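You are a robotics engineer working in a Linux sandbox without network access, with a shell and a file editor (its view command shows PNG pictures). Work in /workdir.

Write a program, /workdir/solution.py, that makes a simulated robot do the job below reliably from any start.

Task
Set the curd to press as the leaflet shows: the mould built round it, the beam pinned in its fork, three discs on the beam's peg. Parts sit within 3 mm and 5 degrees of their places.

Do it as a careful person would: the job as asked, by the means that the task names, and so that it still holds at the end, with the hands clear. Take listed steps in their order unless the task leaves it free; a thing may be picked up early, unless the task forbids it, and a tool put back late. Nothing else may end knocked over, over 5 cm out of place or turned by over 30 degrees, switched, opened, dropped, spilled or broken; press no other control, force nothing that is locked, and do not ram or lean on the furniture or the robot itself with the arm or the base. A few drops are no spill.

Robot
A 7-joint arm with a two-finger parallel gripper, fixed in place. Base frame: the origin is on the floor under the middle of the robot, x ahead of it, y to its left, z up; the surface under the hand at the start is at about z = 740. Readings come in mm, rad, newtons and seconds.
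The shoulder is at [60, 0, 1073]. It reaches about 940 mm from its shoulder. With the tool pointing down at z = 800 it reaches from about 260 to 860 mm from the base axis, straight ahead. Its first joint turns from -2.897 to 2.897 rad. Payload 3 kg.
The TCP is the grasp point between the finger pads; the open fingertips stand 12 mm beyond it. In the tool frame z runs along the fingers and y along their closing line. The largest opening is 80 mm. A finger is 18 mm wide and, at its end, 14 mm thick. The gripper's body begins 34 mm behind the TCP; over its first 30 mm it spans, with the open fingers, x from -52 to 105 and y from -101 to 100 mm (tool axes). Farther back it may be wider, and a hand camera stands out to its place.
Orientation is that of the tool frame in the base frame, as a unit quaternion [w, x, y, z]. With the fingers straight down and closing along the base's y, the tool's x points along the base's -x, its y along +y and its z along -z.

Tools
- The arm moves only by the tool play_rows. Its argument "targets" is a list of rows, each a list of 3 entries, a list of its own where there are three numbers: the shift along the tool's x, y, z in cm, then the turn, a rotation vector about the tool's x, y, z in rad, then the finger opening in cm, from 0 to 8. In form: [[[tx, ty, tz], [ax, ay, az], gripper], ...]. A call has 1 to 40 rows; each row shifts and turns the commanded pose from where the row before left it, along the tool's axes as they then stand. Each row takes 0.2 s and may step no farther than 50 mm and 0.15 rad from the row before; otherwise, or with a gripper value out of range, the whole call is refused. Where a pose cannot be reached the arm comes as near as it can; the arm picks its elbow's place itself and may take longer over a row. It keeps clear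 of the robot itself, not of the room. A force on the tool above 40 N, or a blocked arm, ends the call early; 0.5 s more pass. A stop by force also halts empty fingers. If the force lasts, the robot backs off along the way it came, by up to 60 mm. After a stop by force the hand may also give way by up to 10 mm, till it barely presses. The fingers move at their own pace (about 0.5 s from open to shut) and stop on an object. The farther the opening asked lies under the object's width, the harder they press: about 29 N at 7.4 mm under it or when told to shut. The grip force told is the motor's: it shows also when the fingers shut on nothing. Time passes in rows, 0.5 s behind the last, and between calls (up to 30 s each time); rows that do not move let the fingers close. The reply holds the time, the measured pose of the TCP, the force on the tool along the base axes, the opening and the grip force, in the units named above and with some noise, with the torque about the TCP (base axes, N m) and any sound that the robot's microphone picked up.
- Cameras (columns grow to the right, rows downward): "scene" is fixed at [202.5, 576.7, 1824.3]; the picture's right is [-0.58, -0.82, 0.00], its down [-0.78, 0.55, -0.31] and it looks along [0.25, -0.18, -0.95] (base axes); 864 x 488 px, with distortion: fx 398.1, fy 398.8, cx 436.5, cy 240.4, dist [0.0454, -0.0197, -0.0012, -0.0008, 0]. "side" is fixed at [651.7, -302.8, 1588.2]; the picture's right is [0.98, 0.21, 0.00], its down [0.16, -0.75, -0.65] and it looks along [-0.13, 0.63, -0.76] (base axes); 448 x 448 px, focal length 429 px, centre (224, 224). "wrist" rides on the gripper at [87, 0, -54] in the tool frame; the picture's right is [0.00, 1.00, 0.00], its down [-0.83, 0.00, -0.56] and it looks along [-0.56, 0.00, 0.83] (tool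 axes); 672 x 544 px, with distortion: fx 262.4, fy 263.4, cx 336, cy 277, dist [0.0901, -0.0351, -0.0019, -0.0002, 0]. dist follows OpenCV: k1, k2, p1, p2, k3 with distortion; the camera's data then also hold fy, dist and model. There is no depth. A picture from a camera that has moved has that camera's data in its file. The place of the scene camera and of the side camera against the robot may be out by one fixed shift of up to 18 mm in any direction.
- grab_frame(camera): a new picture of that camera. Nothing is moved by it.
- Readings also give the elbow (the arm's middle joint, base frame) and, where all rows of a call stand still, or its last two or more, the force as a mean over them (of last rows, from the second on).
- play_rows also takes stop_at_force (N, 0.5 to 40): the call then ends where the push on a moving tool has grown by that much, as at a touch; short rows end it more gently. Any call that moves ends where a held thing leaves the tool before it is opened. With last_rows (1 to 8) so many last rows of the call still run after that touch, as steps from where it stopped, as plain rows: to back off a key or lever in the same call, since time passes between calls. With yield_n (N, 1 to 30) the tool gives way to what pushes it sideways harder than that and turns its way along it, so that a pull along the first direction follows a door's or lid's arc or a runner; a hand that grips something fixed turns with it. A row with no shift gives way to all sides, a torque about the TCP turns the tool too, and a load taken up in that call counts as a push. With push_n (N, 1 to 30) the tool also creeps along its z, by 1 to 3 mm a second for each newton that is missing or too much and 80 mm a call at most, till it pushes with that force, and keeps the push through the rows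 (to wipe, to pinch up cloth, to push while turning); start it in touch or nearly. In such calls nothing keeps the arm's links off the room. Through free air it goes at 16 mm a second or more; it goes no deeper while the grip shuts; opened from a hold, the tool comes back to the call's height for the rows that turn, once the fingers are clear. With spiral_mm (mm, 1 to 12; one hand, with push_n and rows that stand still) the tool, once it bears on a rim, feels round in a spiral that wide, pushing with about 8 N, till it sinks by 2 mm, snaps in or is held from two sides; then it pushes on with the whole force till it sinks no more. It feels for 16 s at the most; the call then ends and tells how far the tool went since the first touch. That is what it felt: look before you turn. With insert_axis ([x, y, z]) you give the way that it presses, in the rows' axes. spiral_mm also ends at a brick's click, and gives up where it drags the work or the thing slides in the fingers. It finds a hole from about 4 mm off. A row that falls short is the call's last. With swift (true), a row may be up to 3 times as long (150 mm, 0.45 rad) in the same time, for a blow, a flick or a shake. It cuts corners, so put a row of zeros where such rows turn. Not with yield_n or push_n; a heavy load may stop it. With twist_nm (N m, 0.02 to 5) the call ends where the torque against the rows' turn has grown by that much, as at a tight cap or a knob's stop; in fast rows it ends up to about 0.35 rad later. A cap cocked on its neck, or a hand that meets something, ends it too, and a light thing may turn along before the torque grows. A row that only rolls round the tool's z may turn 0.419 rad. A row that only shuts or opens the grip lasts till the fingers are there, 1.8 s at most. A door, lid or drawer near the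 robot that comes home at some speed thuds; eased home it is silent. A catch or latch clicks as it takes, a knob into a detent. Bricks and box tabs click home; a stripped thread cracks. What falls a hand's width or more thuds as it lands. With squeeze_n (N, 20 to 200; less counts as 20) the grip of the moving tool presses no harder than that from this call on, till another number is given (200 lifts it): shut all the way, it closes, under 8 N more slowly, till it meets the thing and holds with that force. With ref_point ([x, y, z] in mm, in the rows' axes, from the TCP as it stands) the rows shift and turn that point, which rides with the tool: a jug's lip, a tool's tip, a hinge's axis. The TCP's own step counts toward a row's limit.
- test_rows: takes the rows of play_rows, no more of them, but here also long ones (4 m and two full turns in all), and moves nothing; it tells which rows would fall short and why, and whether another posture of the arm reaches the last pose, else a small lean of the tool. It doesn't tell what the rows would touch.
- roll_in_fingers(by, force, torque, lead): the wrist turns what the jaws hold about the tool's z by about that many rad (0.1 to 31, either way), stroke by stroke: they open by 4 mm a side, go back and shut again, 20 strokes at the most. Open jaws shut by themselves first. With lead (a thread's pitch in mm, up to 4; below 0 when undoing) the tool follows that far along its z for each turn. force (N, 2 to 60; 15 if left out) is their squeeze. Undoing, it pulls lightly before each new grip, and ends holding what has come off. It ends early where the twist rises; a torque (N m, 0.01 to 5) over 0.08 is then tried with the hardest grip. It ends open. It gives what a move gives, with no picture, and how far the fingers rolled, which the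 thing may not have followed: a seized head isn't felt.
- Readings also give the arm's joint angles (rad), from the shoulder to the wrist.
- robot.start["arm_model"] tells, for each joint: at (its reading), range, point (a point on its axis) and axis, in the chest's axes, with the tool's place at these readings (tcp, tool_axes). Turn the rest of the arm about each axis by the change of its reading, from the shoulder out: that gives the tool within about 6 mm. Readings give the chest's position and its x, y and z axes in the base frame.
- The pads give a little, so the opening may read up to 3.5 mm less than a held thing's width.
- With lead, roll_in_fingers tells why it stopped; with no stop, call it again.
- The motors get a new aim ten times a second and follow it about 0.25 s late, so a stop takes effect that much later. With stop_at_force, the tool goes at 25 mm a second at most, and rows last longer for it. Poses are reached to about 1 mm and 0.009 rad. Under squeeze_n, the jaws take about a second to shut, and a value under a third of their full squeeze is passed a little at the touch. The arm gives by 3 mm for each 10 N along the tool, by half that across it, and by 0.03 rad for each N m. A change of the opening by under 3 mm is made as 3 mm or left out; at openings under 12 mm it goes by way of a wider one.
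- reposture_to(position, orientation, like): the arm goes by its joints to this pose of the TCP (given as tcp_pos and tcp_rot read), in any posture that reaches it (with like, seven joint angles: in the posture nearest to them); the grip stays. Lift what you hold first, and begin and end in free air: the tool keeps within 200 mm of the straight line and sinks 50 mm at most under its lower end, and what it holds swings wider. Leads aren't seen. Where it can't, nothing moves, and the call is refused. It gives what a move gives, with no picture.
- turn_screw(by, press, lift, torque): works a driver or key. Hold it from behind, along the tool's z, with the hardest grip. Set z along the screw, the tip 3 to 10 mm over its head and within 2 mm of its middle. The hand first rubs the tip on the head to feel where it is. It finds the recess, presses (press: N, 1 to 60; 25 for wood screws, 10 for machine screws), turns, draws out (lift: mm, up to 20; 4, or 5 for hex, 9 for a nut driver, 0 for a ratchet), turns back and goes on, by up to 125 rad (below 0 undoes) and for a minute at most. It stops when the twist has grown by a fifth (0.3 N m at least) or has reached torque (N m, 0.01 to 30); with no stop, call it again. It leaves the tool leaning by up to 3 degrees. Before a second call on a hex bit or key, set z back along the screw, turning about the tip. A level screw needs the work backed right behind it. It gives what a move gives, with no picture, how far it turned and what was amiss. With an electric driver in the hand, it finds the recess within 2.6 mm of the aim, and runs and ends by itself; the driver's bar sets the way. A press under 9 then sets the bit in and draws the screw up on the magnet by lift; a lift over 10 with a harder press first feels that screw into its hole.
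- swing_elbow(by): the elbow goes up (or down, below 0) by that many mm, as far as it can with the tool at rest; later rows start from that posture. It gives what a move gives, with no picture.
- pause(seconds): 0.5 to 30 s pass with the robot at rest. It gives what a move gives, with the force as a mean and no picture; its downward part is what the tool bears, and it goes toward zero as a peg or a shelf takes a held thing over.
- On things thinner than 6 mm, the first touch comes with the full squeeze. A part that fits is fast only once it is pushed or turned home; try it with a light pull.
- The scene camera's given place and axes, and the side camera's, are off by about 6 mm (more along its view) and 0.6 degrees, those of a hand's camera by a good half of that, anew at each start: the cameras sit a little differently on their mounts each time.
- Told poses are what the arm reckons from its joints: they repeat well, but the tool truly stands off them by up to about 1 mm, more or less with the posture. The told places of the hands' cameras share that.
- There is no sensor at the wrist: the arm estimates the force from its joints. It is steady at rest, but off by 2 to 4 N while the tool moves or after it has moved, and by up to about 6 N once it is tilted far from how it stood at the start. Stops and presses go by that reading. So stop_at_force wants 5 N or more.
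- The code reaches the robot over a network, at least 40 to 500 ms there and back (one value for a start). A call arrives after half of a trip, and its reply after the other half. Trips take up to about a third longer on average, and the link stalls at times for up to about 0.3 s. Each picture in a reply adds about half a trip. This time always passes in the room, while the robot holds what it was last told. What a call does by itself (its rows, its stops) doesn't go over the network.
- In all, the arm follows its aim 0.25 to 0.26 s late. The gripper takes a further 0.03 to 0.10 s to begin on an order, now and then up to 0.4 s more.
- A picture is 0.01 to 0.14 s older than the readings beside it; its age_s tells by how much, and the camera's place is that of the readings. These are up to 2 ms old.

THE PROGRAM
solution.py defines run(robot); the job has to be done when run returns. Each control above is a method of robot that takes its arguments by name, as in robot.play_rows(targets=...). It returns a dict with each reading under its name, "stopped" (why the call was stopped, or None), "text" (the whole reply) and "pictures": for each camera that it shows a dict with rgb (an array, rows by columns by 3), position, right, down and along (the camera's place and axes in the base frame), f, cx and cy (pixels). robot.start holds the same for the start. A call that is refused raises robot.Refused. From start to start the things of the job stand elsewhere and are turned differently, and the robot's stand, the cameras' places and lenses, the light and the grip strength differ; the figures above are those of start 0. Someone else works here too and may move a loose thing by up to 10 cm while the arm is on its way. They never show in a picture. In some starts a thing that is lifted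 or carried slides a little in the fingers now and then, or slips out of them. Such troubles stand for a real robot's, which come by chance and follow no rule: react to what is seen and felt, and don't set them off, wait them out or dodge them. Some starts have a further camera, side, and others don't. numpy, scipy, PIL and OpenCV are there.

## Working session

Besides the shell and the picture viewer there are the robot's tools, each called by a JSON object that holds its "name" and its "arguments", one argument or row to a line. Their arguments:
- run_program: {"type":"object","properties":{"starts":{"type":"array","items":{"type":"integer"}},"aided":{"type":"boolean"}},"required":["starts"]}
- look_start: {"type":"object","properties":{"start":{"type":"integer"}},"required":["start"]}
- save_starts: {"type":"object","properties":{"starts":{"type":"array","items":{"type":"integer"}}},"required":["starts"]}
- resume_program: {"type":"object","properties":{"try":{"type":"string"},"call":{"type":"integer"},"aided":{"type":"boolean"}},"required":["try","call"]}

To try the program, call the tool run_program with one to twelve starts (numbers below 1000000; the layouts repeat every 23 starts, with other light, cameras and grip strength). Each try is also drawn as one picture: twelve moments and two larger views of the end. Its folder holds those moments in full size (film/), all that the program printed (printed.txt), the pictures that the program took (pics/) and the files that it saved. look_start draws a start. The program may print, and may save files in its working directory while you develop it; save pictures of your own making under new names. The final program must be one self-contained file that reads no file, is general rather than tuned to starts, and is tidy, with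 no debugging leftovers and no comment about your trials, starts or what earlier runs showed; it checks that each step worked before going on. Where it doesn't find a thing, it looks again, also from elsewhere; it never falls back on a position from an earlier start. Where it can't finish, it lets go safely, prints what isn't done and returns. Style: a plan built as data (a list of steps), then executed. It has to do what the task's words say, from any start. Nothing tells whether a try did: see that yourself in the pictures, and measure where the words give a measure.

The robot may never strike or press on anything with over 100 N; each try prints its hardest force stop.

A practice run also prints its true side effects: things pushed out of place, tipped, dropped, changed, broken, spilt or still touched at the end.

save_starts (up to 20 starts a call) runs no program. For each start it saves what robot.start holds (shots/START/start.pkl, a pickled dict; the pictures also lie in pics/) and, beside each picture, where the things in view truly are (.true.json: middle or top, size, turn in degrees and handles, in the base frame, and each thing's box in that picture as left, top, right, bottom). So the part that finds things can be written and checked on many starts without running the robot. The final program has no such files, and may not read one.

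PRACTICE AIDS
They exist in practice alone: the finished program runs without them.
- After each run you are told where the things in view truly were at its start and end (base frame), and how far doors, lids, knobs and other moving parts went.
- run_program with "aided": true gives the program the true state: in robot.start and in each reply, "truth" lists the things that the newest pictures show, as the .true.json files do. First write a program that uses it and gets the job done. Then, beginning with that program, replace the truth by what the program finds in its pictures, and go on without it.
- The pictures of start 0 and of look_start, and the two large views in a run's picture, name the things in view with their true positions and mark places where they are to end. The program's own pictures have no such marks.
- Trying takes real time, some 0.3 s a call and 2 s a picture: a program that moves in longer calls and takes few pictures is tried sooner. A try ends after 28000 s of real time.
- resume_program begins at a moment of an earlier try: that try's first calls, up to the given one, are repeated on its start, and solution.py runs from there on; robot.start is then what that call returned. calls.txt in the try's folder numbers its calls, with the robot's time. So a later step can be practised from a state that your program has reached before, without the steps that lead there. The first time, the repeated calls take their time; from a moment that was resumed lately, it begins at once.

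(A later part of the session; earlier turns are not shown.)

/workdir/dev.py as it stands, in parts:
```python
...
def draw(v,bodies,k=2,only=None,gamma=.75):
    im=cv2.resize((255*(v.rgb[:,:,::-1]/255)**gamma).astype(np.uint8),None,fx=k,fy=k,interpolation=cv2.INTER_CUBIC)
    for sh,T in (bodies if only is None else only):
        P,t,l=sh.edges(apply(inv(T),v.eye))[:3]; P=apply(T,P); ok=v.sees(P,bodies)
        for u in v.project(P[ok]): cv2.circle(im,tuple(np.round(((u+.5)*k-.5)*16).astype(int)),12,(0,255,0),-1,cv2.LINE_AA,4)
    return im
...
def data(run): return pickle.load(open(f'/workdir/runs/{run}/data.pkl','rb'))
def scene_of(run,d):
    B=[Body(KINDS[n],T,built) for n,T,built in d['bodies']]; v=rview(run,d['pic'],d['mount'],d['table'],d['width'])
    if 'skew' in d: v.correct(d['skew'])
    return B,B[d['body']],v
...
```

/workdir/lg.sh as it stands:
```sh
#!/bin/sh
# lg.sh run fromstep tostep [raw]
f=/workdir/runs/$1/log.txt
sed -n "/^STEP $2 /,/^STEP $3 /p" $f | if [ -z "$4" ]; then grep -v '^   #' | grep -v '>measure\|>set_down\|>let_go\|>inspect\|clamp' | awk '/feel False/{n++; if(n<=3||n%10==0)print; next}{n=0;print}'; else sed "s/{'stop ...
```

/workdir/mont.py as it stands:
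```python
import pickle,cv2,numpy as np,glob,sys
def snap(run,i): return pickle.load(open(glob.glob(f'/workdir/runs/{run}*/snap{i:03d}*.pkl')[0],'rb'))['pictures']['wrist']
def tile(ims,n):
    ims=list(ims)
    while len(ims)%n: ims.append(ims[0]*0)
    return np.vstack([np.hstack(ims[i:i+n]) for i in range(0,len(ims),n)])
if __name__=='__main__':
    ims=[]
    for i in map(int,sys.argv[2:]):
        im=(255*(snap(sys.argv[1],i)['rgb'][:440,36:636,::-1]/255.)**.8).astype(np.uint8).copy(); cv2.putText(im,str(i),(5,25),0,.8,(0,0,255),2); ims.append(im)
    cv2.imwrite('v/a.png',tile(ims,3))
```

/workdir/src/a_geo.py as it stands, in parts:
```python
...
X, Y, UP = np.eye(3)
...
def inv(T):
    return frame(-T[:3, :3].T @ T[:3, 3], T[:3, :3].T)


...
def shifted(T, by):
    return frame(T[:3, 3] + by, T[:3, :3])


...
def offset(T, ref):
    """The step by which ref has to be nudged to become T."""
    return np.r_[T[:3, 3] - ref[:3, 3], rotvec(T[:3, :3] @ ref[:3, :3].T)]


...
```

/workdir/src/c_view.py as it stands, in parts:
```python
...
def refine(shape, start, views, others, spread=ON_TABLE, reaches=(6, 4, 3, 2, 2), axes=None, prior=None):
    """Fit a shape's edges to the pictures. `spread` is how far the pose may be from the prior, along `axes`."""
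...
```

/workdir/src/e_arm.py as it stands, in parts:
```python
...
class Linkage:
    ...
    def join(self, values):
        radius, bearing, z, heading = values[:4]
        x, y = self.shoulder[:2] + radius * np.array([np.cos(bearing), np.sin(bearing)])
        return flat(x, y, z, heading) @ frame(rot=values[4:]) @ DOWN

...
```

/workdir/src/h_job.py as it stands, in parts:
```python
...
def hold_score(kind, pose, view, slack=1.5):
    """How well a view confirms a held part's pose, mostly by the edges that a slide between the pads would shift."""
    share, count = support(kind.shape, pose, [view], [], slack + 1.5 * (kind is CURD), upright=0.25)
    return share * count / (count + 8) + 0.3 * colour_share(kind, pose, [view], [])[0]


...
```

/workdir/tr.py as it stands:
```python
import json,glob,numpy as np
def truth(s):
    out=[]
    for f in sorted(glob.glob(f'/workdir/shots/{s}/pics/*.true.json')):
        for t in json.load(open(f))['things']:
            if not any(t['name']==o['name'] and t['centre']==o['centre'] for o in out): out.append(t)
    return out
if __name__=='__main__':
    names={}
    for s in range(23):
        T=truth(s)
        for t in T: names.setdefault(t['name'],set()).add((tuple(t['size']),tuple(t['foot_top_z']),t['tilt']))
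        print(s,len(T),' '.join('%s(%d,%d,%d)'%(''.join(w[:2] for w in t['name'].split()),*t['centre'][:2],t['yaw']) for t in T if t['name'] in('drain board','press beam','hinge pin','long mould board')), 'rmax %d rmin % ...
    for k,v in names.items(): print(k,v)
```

View /workdir/v/a.png

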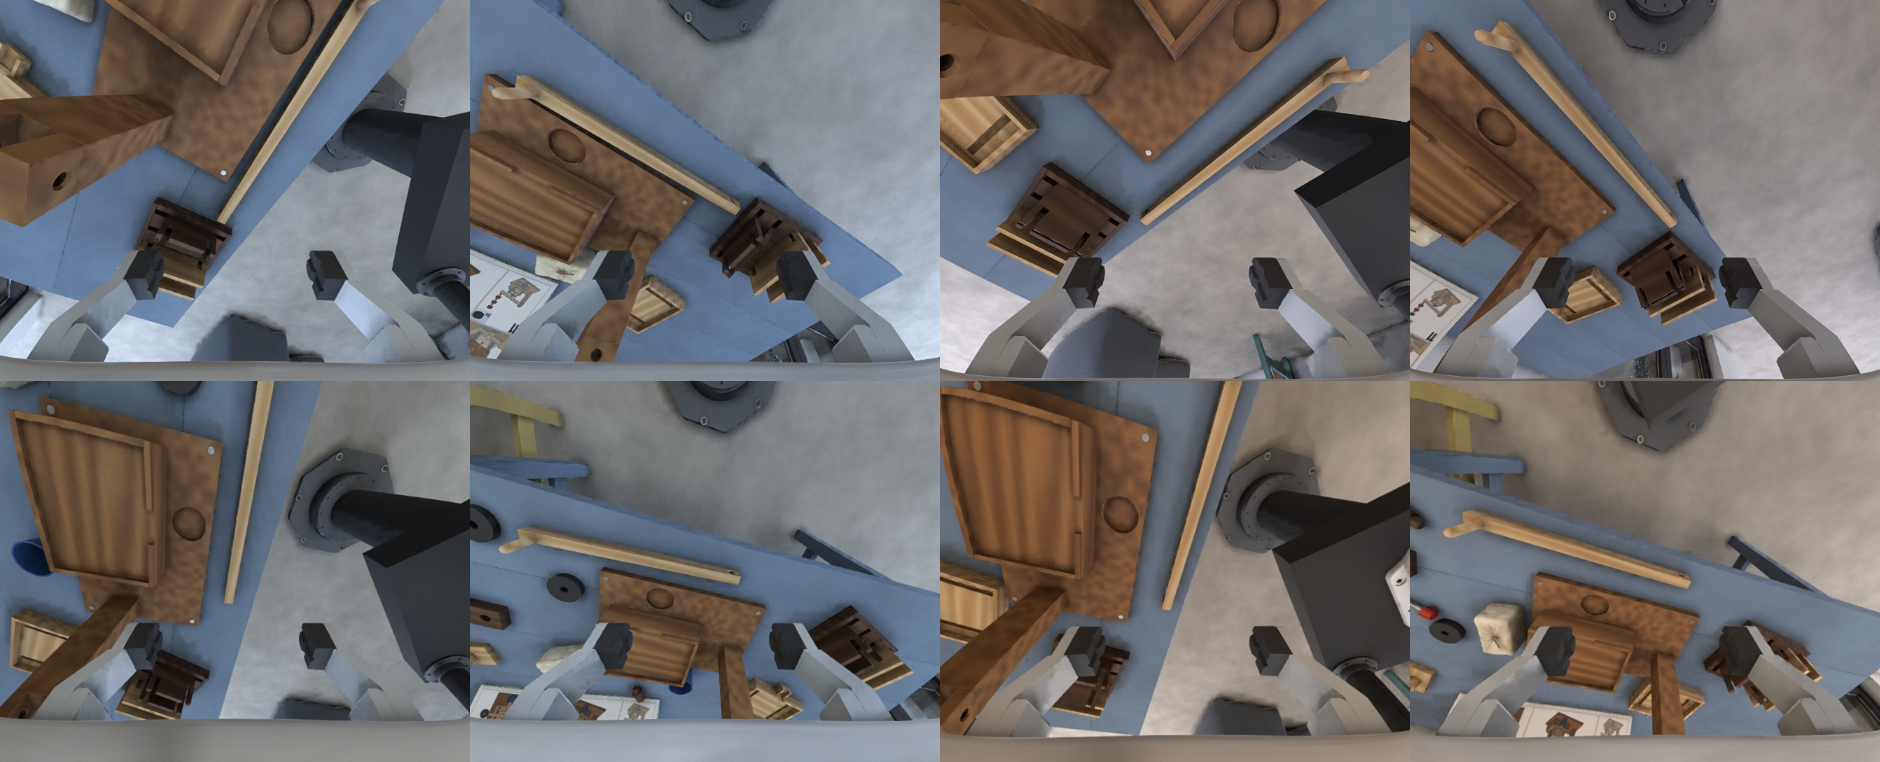

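```bash
cd /workdir; W=190 ./lg.sh 024_start45 10 11 | head -70
```

```text
STEP 10 hinge pin through fork and beam after call 503
 direct cost 0.2 grip [  0.  -12.8   4.5] lean 0 open 28.8
 >take hinge pin 
 <measure [754.6 251.2 761.9 yaw -44.4 tilt 0.0] ev 0.92
 <measure [754.4 250.8 761.8 yaw -43.7 tilt 0.0] ev 0.83
    TRUTH hinge pin [765.0, 261.0, 842.0] -44.0 90
 check_hand True 1.11 still 1.11 change (0.0 -0.3 0.7 | 0.0 0.1 0.0) skew@tool (0.0 0.0 0.0 | 0.0 0.0 0.0)
    TRUTH hinge pin [343.0, 535.0, 975.0] -45.0 90
 check_hand True 1.11 still 1.11 change (-0.0 -0.1 0.0 | 0.0 0.0 0.0) skew@tool (0.0 0.0 0.0 | 0.0 0.0 0.0)
    TRUTH hinge pin [343.0, 533.0, 925.0] -45.0 90
 check_hand True 1.08 still 1.08 change (-0.0 -0.1 0.0 | 0.0 0.0 0.0) skew@tool (0.3 -0.1 0.0 | -0.2 0.1 -0.0)
  feel False part [-160.1 -53.7 183.3 yaw 0.2 tilt 0.2]
  feel False part [-160.4 -53.6 183.4 yaw 0.2 tilt 0.2]
  feel False part [-160.4 -53.4 182.6 yaw 0.2 tilt 0.2]
  feel False part [-159.4 -53.4 184.2 yaw 0.3 tilt 0.2]
  feel False part [-161.0 -53.1 180.6 yaw -0.3 tilt 0.2]
    TRUTH hinge pin [332.0, 521.0, 927.0] -46.0 84
 check_hand True 0.98 still 1.06 change (0.7 -0.0 0.3 | 0.0 5.0 0.0) skew@tool (0.1 0.1 -0.1 | -0.2 0.1 -0.0)
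  feel False part [-160.5 -53.4 183.9 yaw -0.0 tilt 0.2]
  feel False part [-160.5 -53.2 183.4 yaw -0.2 tilt 0.2]
  feel False part [-160.6 -53.4 182.7 yaw -0.0 tilt 0.2]
  feel False part [-159.5 -53.1 183.7 yaw 0.5 tilt 0.3]
  feel False part [-160.6 -52.6 181.9 yaw -0.2 tilt 0.1]
 check_hand True 1.09 still 1.03 change (1.7 0.0 0.5 | -0.0 4.8 -0.0) skew@tool (0.1 -0.3 0.1 | -0.1 0.1 -0.1)
 TROUBLE the hinge pin has slid too far in the fingers
 >recover
 >put_down
    TRUTH hinge pin [342.0, 532.0, 973.0] -46.0 85
 check_hand True 1.09 still 1.09 change (0.0 -0.0 0.0 | -0.0 -0.0 -0.0) skew@tool (0.0 0.0 0.0 | 0.0 0.0 0.0)
    TRUTH hinge pin [35.0, 712.0, 844.0] -1.0 83
 check_hand True 1.05 still 1.05 change (0.0 0.0 -0.0 | -0.0 -0.0 -0.0) skew@tool (0.0 0.0 0.0 | 0.0 0.0 0.0)
    TRUTH hinge pin [35.0, 711.0, 764.0] -1.0 82
 check_hand True 1.07 still 1.07 change (-0.0 0.0 -0.0 | -0.0 -0.0 -0.0) skew@tool (0.0 0.0 0.0 | 0.0 0.0 0.0)
  feel False part [-492.8 -162.7 8.6 yaw 44.9 tilt 7.0]
  feel True part [-492.9 -162.6 8.5 yaw 44.9 tilt 7.2]
 direct cost 0.4 grip [  0.   -15.     5.71] lean -1 open 28.8
 >take hinge pin 
    TRUTH hinge pin [35.0, 711.0, 747.0] -2.0 83
 <measure [35.1 697.5 748.7 yaw -0.3 tilt 7.3] ev 0.97
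 <measure [35.1 697.4 748.7 yaw -0.2 tilt 7.3] ev 0.93
 check_hand True 1.06 still 1.06 change (0.4 -0.2 0.6 | 0.0 0.1 0.0) skew@tool (0.0 0.0 0.0 | 0.0 0.0 0.0)
    TRUTH hinge pin [341.0, 532.0, 976.0] -45.0 90
 check_hand True 1.06 still 1.06 change (0.0 -0.1 0.0 | 0.0 0.0 0.0) skew@tool (0.0 0.0 0.0 | 0.0 0.0 0.0)
    TRUTH hinge pin [341.0, 532.0, 925.0] -45.0 90
 check_hand True 1.06 still 1.06 change (-0.0 -0.0 -0.0 | 0.0 0.0 0.0) skew@tool (0.1 -0.3 0.1 | -0.1 0.0 -0.1)
  feel False part [-160.1 -53.0 184.1 yaw -0.0 tilt 0.3]
  feel False part [-160.2 -53.0 184.6 yaw -0.1 tilt 0.2]
  feel False part [-160.1 -53.0 183.0 yaw -0.1 tilt 0.2]
  feel False part [-159.2 -52.8 183.8 yaw 0.2 tilt 0.4]
  feel False part [-161.2 -52.2 181.3 yaw -0.0 tilt 0.2]
    TRUTH hinge pin [341.0, 531.0, 923.0] -46.0 85
 check_hand True 1.00 still 0.99 change (1.2 0.0 0.3 | -0.0 4.2 -0.0) skew@tool (0.0 -0.2 0.5 | -0.1 0.1 -0.1)
  feel False part [-159.8 -53.2 184.1 yaw 0.0 tilt 0.3]
  feel False part [-160.1 -53.2 183.8 yaw 0.0 tilt 0.3]
  feel False part [-160.5 -53.3 183.1 yaw 0.0 tilt 0.0]
  feel False part [-159.3 -53.0 183.6 yaw 0.2 tilt 0.2]
  feel False part [-160.7 -52.6 181.3 yaw -0.1 tilt 0.1]
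 check_hand True 1.02 still 1.03 change (1.4 -0.1 0.2 | -0.0 4.7 -0.0) skew@tool (0.0 -0.5 0.5 | -0.0 0.1 -0.1)
 TROUBLE the hinge pin has slid too far in the fingers
 >recover
 >put_down
 check_hand True 1.05 still 1.05 change (0.1 0.0 0.1 | -0.0 0.0 -0.0) skew@tool (0.0 0.0 0.0 | 0.0 0.0 0.0)
 check_hand True 0.93 still 0.93 change (0.0 0.0 0.0 | -0.0 0.0 -0.0) skew@tool (0.0 0.0 0.0 | 0.0 0.0 0.0)
 check_hand True 0.95 still 0.95 change (0.1 -0.0 0.1 | -0.0 0.0 -0.0) skew@tool (0.0 0.0 0.0 | 0.0 0.0 0.0)
  feel False part [-491.9 -162.4 8.2 yaw 45.2 tilt 7.3]
  feel False part [-492.1 -162.0 8.2 yaw 45.2 tilt 7.3]
Traceback (most recent call last):
  File "solution.py", line 2178, in run
    reason = job.insist(job.advance, PLAN[:i + 1])
  File "solution.py", line 2029, in insist
```

```bash
cd /workdir; W=170 ./lg.sh 024_start25 9 10 | head -60
```

```text
STEP 9 beam into the fork after call 342
 direct cost 1.4 grip [-100.      0.     28.21] lean 8 open 26.0
 >take beam 
 <measure [220.5 463.6 739.8 yaw -43.6 tilt 0.1] ev 1.00
 <measure [220.2 463.7 739.8 yaw -43.6 tilt 0.1] ev 0.98
    TRUTH press beam [221.0, 464.0, 870.0] -44.0 0
 check_hand True 1.01 still 1.01 change (0.0 0.0 0.0 | 0.0 0.0 -0.0) skew@tool (0.0 0.0 0.0 | 0.0 0.0 0.0)
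    TRUTH press beam [382.0, 510.0, 1009.0] -45.0 0
 check_hand True 1.00 still 1.00 change (0.0 -0.0 0.0 | 0.0 0.0 -0.0) skew@tool (0.0 0.0 0.0 | 0.0 0.0 0.0)
    TRUTH press beam [382.0, 509.0, 989.0] -45.0 0
 check_hand True 0.99 still 0.99 change (0.0 -0.0 0.0 | 0.0 0.0 -0.0) skew@tool (-1.1 -0.0 -0.3 | 0.0 -0.2 0.0)
    TRUTH press beam [383.0, 509.0, 1004.0] -45.0 0
 check_hand True 1.00 still 1.00 change (-0.0 0.0 0.0 | 0.0 -0.0 0.0) skew@tool (-1.0 0.1 -0.2 | 0.0 -0.2 0.0)
  feel True part [-14.9 0.4 193.5 yaw 0.2 tilt 0.1]
  feel True part [-14.1 0.4 174.1 yaw 0.2 tilt 0.1]
    TRUTH press beam [384.0, 508.0, 948.0] -45.0 0
  judge beam False True ev 0.97 miss (1.4 -0.9 -0.5 | 0.4 -0.3 0.1) views 3
  judge beam False True ev 0.98 miss (1.8 -1.2 -0.7 | 0.6 -0.3 0.1) views 5
 <inspect built False
 direct cost 0.1 grip [-85.   0.  16.] lean -0 open 26.0
 >take beam 
 <measure [383.6 507.9 912.3 yaw -44.8 tilt 0.6] ev 1.00
 <measure [383.5 508.1 912.3 yaw -44.8 tilt 0.6] ev 0.96
    TRUTH press beam [383.0, 507.0, 997.0] -45.0 1
 check_hand True 0.91 still 0.91 change (-0.0 0.1 0.0 | 0.0 -0.1 -0.0) skew@tool (0.0 0.0 0.0 | 0.0 0.0 0.0)
    TRUTH press beam [382.0, 508.0, 1009.0] -45.0 0
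 check_hand True 0.92 still 0.92 change (-0.0 0.0 0.0 | 0.0 -0.0 0.0) skew@tool (0.0 0.0 0.0 | 0.0 0.0 0.0)
 check_hand True 0.90 still 0.89 change (0.2 -0.0 0.1 | -0.0 -0.1 -0.0) skew@tool (-1.2 -0.1 -0.2 | 0.0 -0.2 0.0)
  feel False part [-15.8 0.3 202.5 yaw -0.1 tilt 0.1]
  feel False part [-16.2 1.0 200.3 yaw 0.3 tilt 0.6]
  feel True part [-15.2 -0.9 192.8 yaw -0.2 tilt 0.3]
  feel True part [-15.4 -0.9 173.5 yaw -0.2 tilt 0.5]
    TRUTH press beam [382.0, 508.0, 948.0] -45.0 0
  judge beam False True ev 0.97 miss (-0.6 -0.4 -0.5 | 0.5 -0.3 -0.4) views 3
 <inspect built True
STEP 10 hinge pin through fork and beam after call 408
```

```bash
cd /workdir; W=170 ./lg.sh 024_start5 5 6 | head -90
```

```text
STEP 5 long board onto the far slots after call 266
 direct cost 0.1 grip [ 0.   0.  58.5] lean -0 open 18.0
 >take long board 
 <measure [214.2 641.9 746.3 yaw 44.2 tilt 0.0] ev 0.99
 <measure [214.3 642.0 746.3 yaw 44.3 tilt 0.0] ev 0.99
    TRUTH long mould board [215.0, 642.0, 850.0] 44.0 0
 check_hand False 0.88 still 0.88 change (0.9 -0.1 1.3 | -0.0 -0.2 0.0) skew@tool (0.0 0.0 0.0 | 0.0 0.0 0.0)
    TRUTH long mould board [214.0, 642.0, 871.0] 44.0 0
 check_hand True 0.91 still 0.91 change (-0.2 -0.1 1.2 | -0.0 -0.1 0.0) skew@tool (0.0 0.0 0.0 | 0.0 0.0 0.0)
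    TRUTH long mould board [558.0, 519.0, 927.0] 135.0 3
 check_hand True 0.96 still 0.96 change (-0.0 0.0 0.1 | -0.0 -0.0 0.0) skew@tool (0.0 0.0 0.0 | 0.0 0.0 0.0)
    TRUTH long mould board [558.0, 519.0, 908.0] 135.0 3
 check_hand True 0.95 still 0.95 change (-0.0 -0.0 0.1 | 0.0 -0.0 0.0) skew@tool (0.0 -0.4 -0.8 | 0.1 0.1 0.2)
  feel True part [2.0 32.5 118.3 yaw -179.5 tilt 3.4]
  feel True part [0.4 32.0 105.6 yaw -179.5 tilt 3.4]
  feel True part [0.5 32.0 90.4 yaw -179.5 tilt 3.4]
  feel True part [0.8 32.0 86.7 yaw -179.5 tilt 0.4]
  feel False part [1.2 32.4 71.3 yaw -179.3 tilt 0.4]
  feel False part [-0.1 32.3 71.3 yaw -179.7 tilt 0.3]
  feel False part [-0.3 31.7 71.2 yaw -179.7 tilt 0.1]
  feel False part [-0.7 32.2 70.9 yaw -179.7 tilt 0.2]
  feel False part [-0.9 32.0 71.6 yaw -179.7 tilt 0.2]
    TRUTH long mould board [556.0, 523.0, 923.0] 135.0 0
 check_hand True 0.97 still 0.97 change (0.0 0.0 0.1 | -0.0 -0.1 0.0) skew@tool (0.6 -0.7 -1.0 | 0.2 0.1 0.1)
  feel True part [2.2 32.6 118.2 yaw -179.5 tilt 3.5]
  feel True part [0.4 32.5 106.6 yaw -179.5 tilt 3.5]
  feel False part [0.8 32.4 97.0 yaw -179.7 tilt 3.4]
  feel False part [0.3 32.2 97.3 yaw -179.7 tilt 3.0]
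  feel False part [-0.0 32.6 97.7 yaw -179.7 tilt 2.9]
  feel True part [-0.6 32.7 89.4 yaw -179.7 tilt 3.1]
  feel True part [-0.7 32.1 85.4 yaw -179.8 tilt 0.4]
  feel False part [-1.2 32.2 72.6 yaw -179.7 tilt 0.1]
  feel False part [-0.3 32.4 71.9 yaw -179.7 tilt 0.3]
  feel False part [-1.1 32.5 72.2 yaw -179.7 tilt 0.3]
  feel False part [-0.5 32.3 70.9 yaw -179.8 tilt 0.3]
  feel False part [-0.7 31.7 71.2 yaw -179.7 tilt 0.2]
 check_hand True 0.96 still 0.96 change (-0.0 -0.0 0.1 | -0.0 -0.0 0.0) skew@tool (0.3 -0.7 -1.0 | 0.2 0.1 0.1)
    TRUTH long mould board [558.0, 520.0, 924.0] 135.0 3
 check_hand True 0.96 still 0.96 change (-0.0 -0.0 0.1 | -0.0 -0.0 0.0) skew@tool (0.5 -0.6 -0.7 | 0.1 0.1 0.2)
  feel True part [0.9 32.7 118.0 yaw 180.0 tilt 3.7]
  feel True part [-0.3 33.0 106.0 yaw 180.0 tilt 3.7]
  feel True part [-0.2 33.0 90.9 yaw 180.0 tilt 3.7]
  feel True part [1.0 33.0 86.1 yaw -180.0 tilt 0.5]
  feel False part [0.4 33.4 70.9 yaw -180.0 tilt 0.4]
  feel False part [-0.4 33.0 71.2 yaw -179.7 tilt 0.4]
  feel False part [-0.3 31.7 71.0 yaw -179.9 tilt 0.2]
  feel False part [-0.6 32.5 70.9 yaw -179.5 tilt 0.2]
  feel False part [-0.8 31.8 71.2 yaw -179.7 tilt 0.1]
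 TROUBLE the long board does not go in
 >recover
 >put_down
    TRUTH long mould board [555.0, 524.0, 943.0] 136.0 0
 check_hand True 1.07 still 1.07 change (-0.1 0.0 0.0 | -0.0 -0.1 -0.0) skew@tool (0.0 0.0 0.0 | 0.0 0.0 0.0)
    TRUTH long mould board [85.0, 776.0, 864.0] 150.0 0
 check_hand True 0.96 still 0.96 change (-0.1 -0.0 0.1 | -0.0 -0.0 -0.0) skew@tool (0.0 0.0 0.0 | 0.0 0.0 0.0)
    TRUTH long mould board [83.0, 775.0, 784.0] 150.0 0
 check_hand True 0.96 still 0.96 change (-0.1 -0.0 0.1 | -0.0 -0.0 -0.0) skew@tool (0.0 0.0 0.0 | 0.0 0.0 0.0)
  feel False part [-515.0 -121.8 2.4 yaw -165.0 tilt 0.0]
  feel False part [-513.6 -120.9 2.4 yaw -165.1 tilt 0.0]
 direct cost 0.1 grip [ 0.   0.  58.5] lean -0 open 18.0
 >take long board 
    TRUTH long mould board [84.0, 776.0, 770.0] 150.0 0
 <measure [187.6 668.9 746.3 yaw 44.2 tilt 0.0] ev 0.99
 <measure [187.5 669.2 746.4 yaw 44.1 tilt 0.0] ev 0.98
    TRUTH long mould board [188.0, 669.0, 856.0] 44.0 1
 check_hand True 1.04 still 1.04 change (0.1 -0.1 0.0 | -0.1 -0.0 0.0) skew@tool (0.0 0.0 0.0 | 0.0 0.0 0.0)
    TRUTH long mould board [558.0, 519.0, 929.0] 135.0 4
 check_hand True 1.06 still 1.06 change (0.0 0.0 0.0 | 0.0 -0.0 0.0) skew@tool (0.0 0.0 0.0 | 0.0 0.0 0.0)
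 check_hand True 1.06 still 1.06 change (-0.0 0.0 0.0 | -0.0 -0.0 0.0) skew@tool (0.6 -0.7 -0.9 | 0.1 0.2 0.1)
 check_hand True 1.06 still 1.06 change (-0.0 0.0 0.0 | -0.0 -0.0 0.0) skew@tool (0.8 -0.5 -0.6 | 0.2 0.1 0.1)
  feel True part [1.7 32.6 118.9 yaw -179.5 tilt 3.4]
  feel True part [0.5 32.4 105.9 yaw -179.5 tilt 3.4]
  feel True part [0.4 32.4 91.8 yaw -179.5 tilt 3.4]
  feel True part [0.4 32.9 87.6 yaw -179.7 tilt 0.2]
  feel True part [0.4 33.0 68.8 yaw -179.7 tilt 0.2]
    TRUTH long mould board [557.0, 521.0, 839.0] 135.0 0
  judge long board False True ev 0.96 miss (0.6 -0.5 0.6 | -0.1 -0.1 0.2) views 3
 <inspect built True
STEP 6 long board onto the near slots after call 532
```

```bash
cd /workdir; W=170 ./lg.sh 024_start10 6 7 | head -50;  W=170 ./lg.sh 024_start41 5 7 | head -90
```

```text
STEP 6 long board onto the near slots after call 358
 direct cost 0.6 grip [ 0.    0.   61.39] lean -25 open 18.0
 >take long board 
 <measure [93.7 796.7 746.3 yaw -143.4 tilt 0.0] ev 0.99
 <measure [93.6 796.8 746.4 yaw -143.4 tilt 0.0] ev 0.98
    TRUTH long mould board [94.0, 797.0, 856.0] 37.0 1
 check_hand True 1.07 still 1.07 change (0.6 0.4 -0.3 | -0.2 -0.2 -0.0) skew@tool (0.0 0.0 0.0 | 0.0 0.0 0.0)
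    TRUTH long mould board [439.0, 549.0, 925.0] 135.0 4
 check_hand False 0.85 still 0.86 change (0.0 -0.1 -0.0 | -0.1 -0.0 0.1) skew@tool (0.0 0.0 0.0 | 0.0 0.0 0.0)
    TRUTH long mould board [439.0, 549.0, 944.0] 135.0 4
 check_hand True 0.91 still 0.91 change (-0.3 -0.3 -0.6 | 0.1 0.2 0.1) skew@tool (0.0 0.0 0.0 | 0.0 0.0 0.0)
    TRUTH long mould board [439.0, 549.0, 904.0] 135.0 3
 check_hand True 0.92 still 0.92 change (0.0 -0.0 -0.0 | 0.0 0.0 0.0) skew@tool (0.3 0.0 -0.5 | 0.0 0.1 -0.1)
  feel True part [-1.2 -31.5 118.8 yaw -0.0 tilt 3.4]
  feel True part [1.7 -31.2 105.8 yaw -0.1 tilt 3.4]
  feel True part [0.8 -31.1 90.8 yaw -0.1 tilt 3.4]
  feel True part [0.9 -31.1 86.8 yaw 0.1 tilt 0.1]
  feel False part [0.8 -30.9 74.7 yaw 0.1 tilt 0.1]
  feel False part [0.8 -30.9 74.6 yaw 0.1 tilt 0.1]
  feel False part [1.5 -31.5 74.7 yaw 0.1 tilt 0.1]
  feel False part [1.2 -31.0 74.4 yaw 0.0 tilt 0.1]
  feel False part [0.4 -32.1 74.4 yaw -0.1 tilt 0.4]
    TRUTH short mould board [430.0, 604.0, 835.0] 45.0 0
    TRUTH long mould board [442.0, 547.0, 919.0] 135.0 0
 check_hand True 0.92 still 0.92 change (0.1 0.3 -0.0 | -0.1 -0.0 -0.0) skew@tool (0.8 -0.3 -0.5 | 0.1 0.1 -0.1)
  feel True part [-1.4 -31.1 117.7 yaw -0.0 tilt 3.4]
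  feel True part [1.6 -31.3 105.8 yaw -0.0 tilt 3.4]
  feel True part [1.9 -30.5 90.7 yaw -0.0 tilt 3.4]
  feel True part [2.5 -30.6 86.6 yaw -0.1 tilt 0.2]
  feel False part [1.4 -30.3 74.2 yaw -0.1 tilt 0.2]
  feel False part [1.4 -30.4 74.2 yaw -0.1 tilt 0.2]
  feel False part [1.0 -31.6 74.4 yaw -0.1 tilt 0.2]
  feel False part [0.6 -31.1 74.1 yaw -0.1 tilt 0.2]
  feel False part [0.5 -31.9 74.0 yaw 0.1 tilt 0.0]
 check_hand True 1.06 still 1.09 change (2.1 0.0 4.7 | -0.0 -0.4 0.1) skew@tool (0.7 -0.5 -0.5 | 0.1 0.1 -0.1)
 check_hand True 1.07 still 1.07 change (0.0 -0.0 -0.0 | 0.0 -0.0 0.0) skew@tool (0.8 -0.5 -0.9 | 0.1 0.1 -0.1)
  feel True part [-0.7 -31.5 118.6 yaw 0.2 tilt 3.4]
  feel True part [2.4 -31.4 105.6 yaw 0.2 tilt 3.4]
  feel True part [1.6 -31.0 90.9 yaw 0.2 tilt 3.4]
  feel True part [1.5 -30.7 86.7 yaw 0.1 tilt 0.2]
  feel True part [1.7 -30.3 68.3 yaw 0.1 tilt 0.2]
    TRUTH long mould board [442.0, 547.0, 839.0] 135.0 0
  judge long board False True ev 0.82 miss (0.4 -0.1 0.0 | -0.1 0.2 0.3) views 3
 <inspect built True
STEP 7 pressing board onto the curd after call 523
STEP 5 long board onto the far slots after call 326
 direct cost 0.1 grip [ 0.   0.  58.5] lean 0 open 18.0
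 >take long board 
 <measure [141.5 690.6 746.2 yaw 50.3 tilt 0.0] ev 0.98
 <measure [141.7 690.7 746.2 yaw 50.3 tilt 0.0] ev 0.99
    TRUTH long mould board [141.0, 691.0, 856.0] 50.0 1
 check_hand True 1.04 still 1.04 change (0.1 -0.0 0.0 | -0.0 0.0 -0.0) skew@tool (0.0 0.0 0.0 | 0.0 0.0 0.0)
    TRUTH long mould board [482.0, 524.0, 923.0] 135.0 3
 check_hand False 0.67 still 0.78 change (0.4 0.1 1.0 | 0.0 -0.1 0.0) skew@tool (0.0 0.0 0.0 | 0.0 0.0 0.0)
    TRUTH long mould board [482.0, 524.0, 944.0] 135.0 3
 check_hand True 0.94 still 0.94 change (0.2 -0.0 1.1 | -0.0 -0.5 0.0) skew@tool (0.0 0.0 0.0 | 0.0 0.0 0.0)
    TRUTH long mould board [482.0, 524.0, 907.0] 135.0 4
 check_hand True 0.93 still 0.93 change (-0.7 0.1 1.2 | 0.0 -0.2 0.0) skew@tool (-0.5 0.4 -0.6 | -0.0 0.0 -0.2)
 check_hand True 0.92 still 0.92 change (-0.0 0.0 0.1 | 0.0 -0.0 0.0) skew@tool (-0.7 -0.0 -0.5 | -0.0 -0.0 -0.2)
  feel True part [-2.5 31.8 118.1 yaw -179.7 tilt 3.3]
  feel True part [-0.8 32.0 105.8 yaw -179.7 tilt 3.3]
  feel True part [-0.9 31.7 90.2 yaw -179.7 tilt 3.3]
  feel True part [-1.1 31.6 86.3 yaw -180.0 tilt 0.2]
  feel False part [-0.2 32.2 70.5 yaw -179.9 tilt 0.3]
  feel False part [-0.3 31.6 70.6 yaw -179.9 tilt 0.2]
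  feel False part [-0.4 31.5 70.6 yaw -179.9 tilt 0.3]
  feel False part [0.2 31.6 70.7 yaw -179.9 tilt 0.2]
  feel False part [-0.9 30.6 70.4 yaw 179.7 tilt 0.1]
    TRUTH short mould board [428.0, 534.0, 835.0] 45.0 0
    TRUTH long mould board [486.0, 523.0, 923.0] 135.0 1
 check_hand True 0.92 still 0.92 change (-0.1 -0.0 0.1 | -0.0 -0.0 0.0) skew@tool (0.1 -0.8 -0.7 | 0.2 0.1 -0.1)
  feel True part [-3.7 31.6 118.4 yaw 179.9 tilt 3.2]
  feel True part [-1.2 31.3 106.0 yaw 179.9 tilt 3.7]
  feel True part [-1.0 31.7 91.3 yaw 179.9 tilt 3.7]
  feel True part [-1.1 31.6 87.5 yaw -179.9 tilt 0.3]
  feel False part [-0.4 31.6 70.2 yaw -179.9 tilt 0.2]
  feel False part [-0.3 32.3 70.2 yaw -179.8 tilt 0.2]
  feel True part [-0.4 31.3 70.1 yaw -179.9 tilt 0.3]
    TRUTH short mould board [497.0, 465.0, 835.0] 45.0 0
    TRUTH long mould board [484.0, 522.0, 839.0] 135.0 1
  judge long board False True ev 0.95 miss (-0.7 0.1 0.5 | -0.2 0.3 0.0) views 3
 <inspect built True
STEP 6 long board onto the near slots after call 429
 direct cost 0.1 grip [ 0.   0.  58.5] lean 0 open 18.0
 >take long board 
 <measure [112.4 715.4 746.2 yaw 50.4 tilt 0.0] ev 0.96
 <measure [112.1 714.9 746.2 yaw 50.4 tilt 0.0] ev 0.97
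    TRUTH long mould board [112.0, 716.0, 856.0] 50.0 0
 check_hand True 1.06 still 1.06 change (0.1 0.1 0.1 | 0.0 0.0 0.0) skew@tool (0.0 0.0 0.0 | 0.0 0.0 0.0)
    TRUTH long mould board [443.0, 473.0, 924.0] 135.0 3
 check_hand True 0.90 still 0.90 change (0.8 -0.0 1.8 | -0.0 -0.2 -0.0) skew@tool (0.0 0.0 0.0 | 0.0 0.0 0.0)
    TRUTH long mould board [442.0, 474.0, 907.0] 135.0 3
 check_hand True 0.91 still 0.91 change (0.0 -0.0 0.1 | -0.0 -0.0 -0.0) skew@tool (0.4 -0.1 -0.6 | 0.1 0.2 -0.2)
  feel True part [2.3 -32.4 118.1 yaw -180.0 tilt 3.4]
  feel True part [0.9 -32.2 105.8 yaw -180.0 tilt 3.4]
  feel True part [0.7 -32.5 91.3 yaw -180.0 tilt 3.5]
  feel True part [1.6 -32.3 87.4 yaw -179.8 tilt 0.3]
  feel False part [1.3 -32.1 71.7 yaw -179.7 tilt 0.3]
  feel False part [1.0 -32.0 71.7 yaw -179.7 tilt 0.3]
  feel False part [0.0 -32.0 71.9 yaw 179.8 tilt 0.2]
  feel False part [-0.2 -31.7 71.7 yaw -180.0 tilt 0.1]
  feel False part [-0.5 -32.4 71.5 yaw 179.9 tilt 0.3]
    TRUTH long mould board [439.0, 477.0, 923.0] 135.0 0
 check_hand True 0.90 still 0.90 change (0.0 -0.0 0.1 | -0.0 -0.0 0.0) skew@tool (0.5 -0.6 -1.4 | 0.2 0.2 -0.0)
    TRUTH long mould board [441.0, 475.0, 923.0] 135.0 3
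 check_hand True 0.89 still 0.90 change (-0.0 0.0 0.1 | -0.0 -0.0 0.0) skew@tool (0.5 -0.8 -1.1 | 0.2 0.2 -0.0)
  feel True part [2.5 -31.5 118.2 yaw -179.8 tilt 3.2]
  feel True part [0.6 -31.7 105.8 yaw -179.8 tilt 3.2]
  feel True part [0.9 -31.3 90.1 yaw -179.8 tilt 3.3]
  feel True part [1.0 -31.2 86.1 yaw -179.9 tilt 0.1]
  feel False part [1.1 -31.8 77.3 yaw -179.9 tilt 0.1]
  feel False part [1.3 -31.3 77.1 yaw -179.9 tilt 0.1]
  feel False part [0.6 -31.8 78.0 yaw -179.9 tilt 0.2]
  feel False part [0.8 -32.4 76.6 yaw 179.9 tilt 0.3]
  feel False part [0.2 -32.6 76.5 yaw 179.9 tilt 0.2]
    TRUTH long mould board [439.0, 478.0, 920.0] 135.0 1
    TRUTH long mould board [441.0, 474.0, 903.0] 135.0 3
 check_hand True 1.03 still 1.02 change (-1.4 0.1 7.5 | 0.0 0.1 0.0) skew@tool (0.4 -0.8 -1.1 | 0.2 0.1 0.0)
    TRUTH long mould board [442.0, 474.0, 926.0] 135.0 3
 check_hand True 1.03 still 1.03 change (0.0 0.0 -0.0 | -0.0 -0.0 0.0) skew@tool (0.6 -1.1 -1.4 | 0.2 0.1 -0.0)
  feel True part [2.2 -32.3 118.2 yaw 179.8 tilt 3.4]
  feel True part [0.0 -32.3 105.7 yaw 179.8 tilt 3.4]
  feel True part [0.6 -32.7 91.4 yaw 179.8 tilt 3.4]
  feel True part [0.5 -31.8 87.0 yaw 179.9 tilt 0.4]
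  feel True part [0.4 -32.1 67.8 yaw 179.9 tilt 0.3]
    TRUTH long mould board [440.0, 476.0, 839.0] 135.0 0
  judge long board False True ev 0.92 miss (-0.2 -0.5 0.1 | -0.2 0.2 -0.1) views 3
 <inspect built True
STEP 7 pressing board onto the curd after call 590
```

```bash
cd /workdir; cat /tmp/hf.py; cat hset.py
```

```text
from dev import *
H=pickle.load(open('/workdir/v/holds.pkl','rb'))
part=int(sys.argv[1]); rng=np.random.default_rng(part); res={0:[],1:[],2:[]}; t0=time.time(); first=0
for run,step,name,ih,files in H[part::2]:
    kind=KINDS[name]; V=[View(pic(f),w,M,t) for f,w,M,t in files[:2]]; st=Still(V); c=kind.shape.centre
    true=seat_in_hand(kind,st.tool@ih,st,False)[1]; first+=seat_in_hand(kind,V[0].tool@ih,V[0],False)[0]>PLAIN
    for k in range(3):
        pose=st.tool@ih if k==0 else st.tool@frame(rot=-rng.uniform(-.4,.4)*(k==2)*Y)@inv(st.tool)@raised(true,rng.uniform(4,22))
        s,T=seat_in_hand(kind,pose,V[1],False); how='1'
        if s<PLAIN: s,T=seat_in_hand(kind,pose,st,True); how='S'
        e=np.linalg.norm(apply(T-true,c)),deg(np.linalg.norm(offset(T,true)[3:])); good=e[0]<2.5+2.2*(kind is BEAM) and e[1]<4+2*(kind is DISC); res[k].append(good)
        if not good: print(run[2]+run[9:],step,name[:8],k,how,'%.2f err %.1f %.0f'%(s,*e))
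print({k:(sum(v),len(v)) for k,v in res.items()},'plain at first',first,time.time()-t0)
from dev import *
TN={'beaker':'whey beaker','drain board':'drain board','short board':'short mould board','long board':'long mould board','curd':'curd bundle','pressing board':'pressing board','pressing peg':'pressing peg','beam':'press beam','hinge pin':'hinge pin','disc':'iron disc'}
CEN={'beaker':(0,0,22),'drain board':(0,-11.4,12),'short board':(0,0,33.2),'long board':(0,0,29.7),'curd':(0,0,22),'pressing board':(0,0,15),'pressing peg':(0,0,21),'beam':(0,0,33.7),'hinge pin':(0,13,0),'disc':(0,0,6)}
def holds(run):
    """sequences of hand records of one grasp"""
    out=[]; D=data(run)
    for d in D:
        if d['what']!='hand': continue
        if out and d['bodies'][d['body']][0]==out[-1][-1]['bodies'][out[-1][-1]['body']][0] and d['pic']-out[-1][-1]['pic']<=2 and d['step']==out[-1][-1]['step']: out[-1].append(d)
        else: out.append([d])
    return out
def true_miss(d,pose):
    n=d['bodies'][d['body']][0]; T=d['truth']; T=T['things'] if isinstance(T,dict) else T
    c=apply(pose,CEN[n]); ts=[t for t in T if t['name']==TN[n]]
    if not ts: return None
    t=min(ts,key=lambda t:np.linalg.norm(t['centre']-c))
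    tilt=deg(np.arccos(abs(pose[2,1 if n=='hinge pin' else 2])))
    return np.array(t['centre'])-c,t['tilt']-tilt
if __name__=='__main__':
    for run in sorted(os.path.basename(r) for r in glob.glob('runs/0[12]*') if os.path.exists(r+'/data.pkl')):
        if run[:3] in('019','020'): continue
        H=holds(run); s=[]
        for h in H:
            ih=h[0]['in_hand']; ms=[]
            for d in h:
                pose=d['bodies'][d['body']][1]@inv(d['in_hand'])@ih
                m=true_miss(d,pose)
                if m: ms.append(m)
            big=[m for m in ms if np.linalg.norm(m[0])>3.2 or abs(m[1])>3.5]
            if big: s.append('%d/%s:'%(h[0]['step'],h[0]['bodies'][h[0]['body']][0][:5])+' '.join('%.0f,%.0f'%(np.linalg.norm(m[0]),m[1]) for m in ms[:5]))
        print(run,len(H),' | '.join(s[:9]))
```

```bash
cd /workdir; cat > /tmp/sg.py <<'E'
from dev import *
import dev
ims=[]
for run,step,k in (('024_start5',5,3),('024_start10',6,3),('024_start41',5,3),('024_start41',6,2)):
    D=[d for d in data(run) if d['what']=='hand' and d['step']==step]; d=D[k]; B,b,v=scene_of(run,d)
    T0=v.tool@D[0]['in_hand']; 
    for L in (1000,32,12):
        dev.LONG_EDGE=L; out=[]
        for sag in range(0,11):
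            s,T=max(((hold_score(b.kind,T,v),T) for T in (refine(b.shape,shifted(T0,-sag*UP+a*v.tool[:3,0]),[v],[],(1,.4,.3,.004,.01,.004),(3,2,2),v.tool) for a in (-3,-1.5,0,1.5,3))),key=lambda p:p[0])
            out.append((s,T))
        print(run,step,L,' '.join('%.2f'%s for s,_ in out))
    s,T=max(out,key=lambda p:p[0]); print(offset(inv(v.tool)@T,D[0]['in_hand']).round(2))
    ims.append(np.vstack([draw(v,[(b.shape,P)],2)[100:1000,470:870] for P in (b.pose,T)]))
cv2.imwrite('v/a.png',np.hstack(ims))
E
rm -f v/a.png; ./py /tmp/sg.py
```

```text
024_start5 5 1000 0.68 0.74 0.87 0.93 1.07 1.08 1.08 0.98 0.97 0.97 0.84
024_start5 5 32 0.67 0.73 0.84 0.90 1.06 1.07 1.07 0.96 0.96 0.96 0.83
024_start5 5 12 0.63 0.71 0.77 0.80 1.00 1.00 1.01 0.87 0.87 0.87 0.72
[ 0.02 -0.06  5.95 -0.    0.    0.  ]
024_start10 6 1000 0.90 0.87 0.88 0.96 1.01 1.07 1.11 0.99 0.92 0.90 0.90
024_start10 6 32 0.89 0.86 0.86 0.95 1.00 1.06 1.11 0.98 0.90 0.88 0.88
024_start10 6 12 0.83 0.79 0.80 0.90 0.97 1.03 1.08 0.95 0.86 0.83 0.83
[ 2.83  0.02  5.52 -0.    0.    0.  ]
024_start41 5 1000 0.67 0.67 0.77 0.88 1.03 0.93 0.85 0.93 0.93 0.94 0.77
024_start41 5 32 0.64 0.65 0.76 0.87 1.02 0.92 0.84 0.92 0.93 0.94 0.77
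024_start41 5 12 0.57 0.57 0.72 0.78 0.96 0.83 0.71 0.83 0.83 0.84 0.75
[1.12 0.05 4.05 0.   0.   0.  ]
024_start41 6 1000 0.62 0.74 0.90 0.93 0.92 1.03 0.86 0.82 0.80 0.73 0.67
024_start41 6 32 0.60 0.73 0.88 0.91 0.90 1.02 0.85 0.82 0.80 0.73 0.67
024_start41 6 12 0.55 0.70 0.80 0.82 0.81 0.96 0.74 0.69 0.67 0.64 0.63
[0.38 0.1  4.98 0.   0.   0.  ]
```

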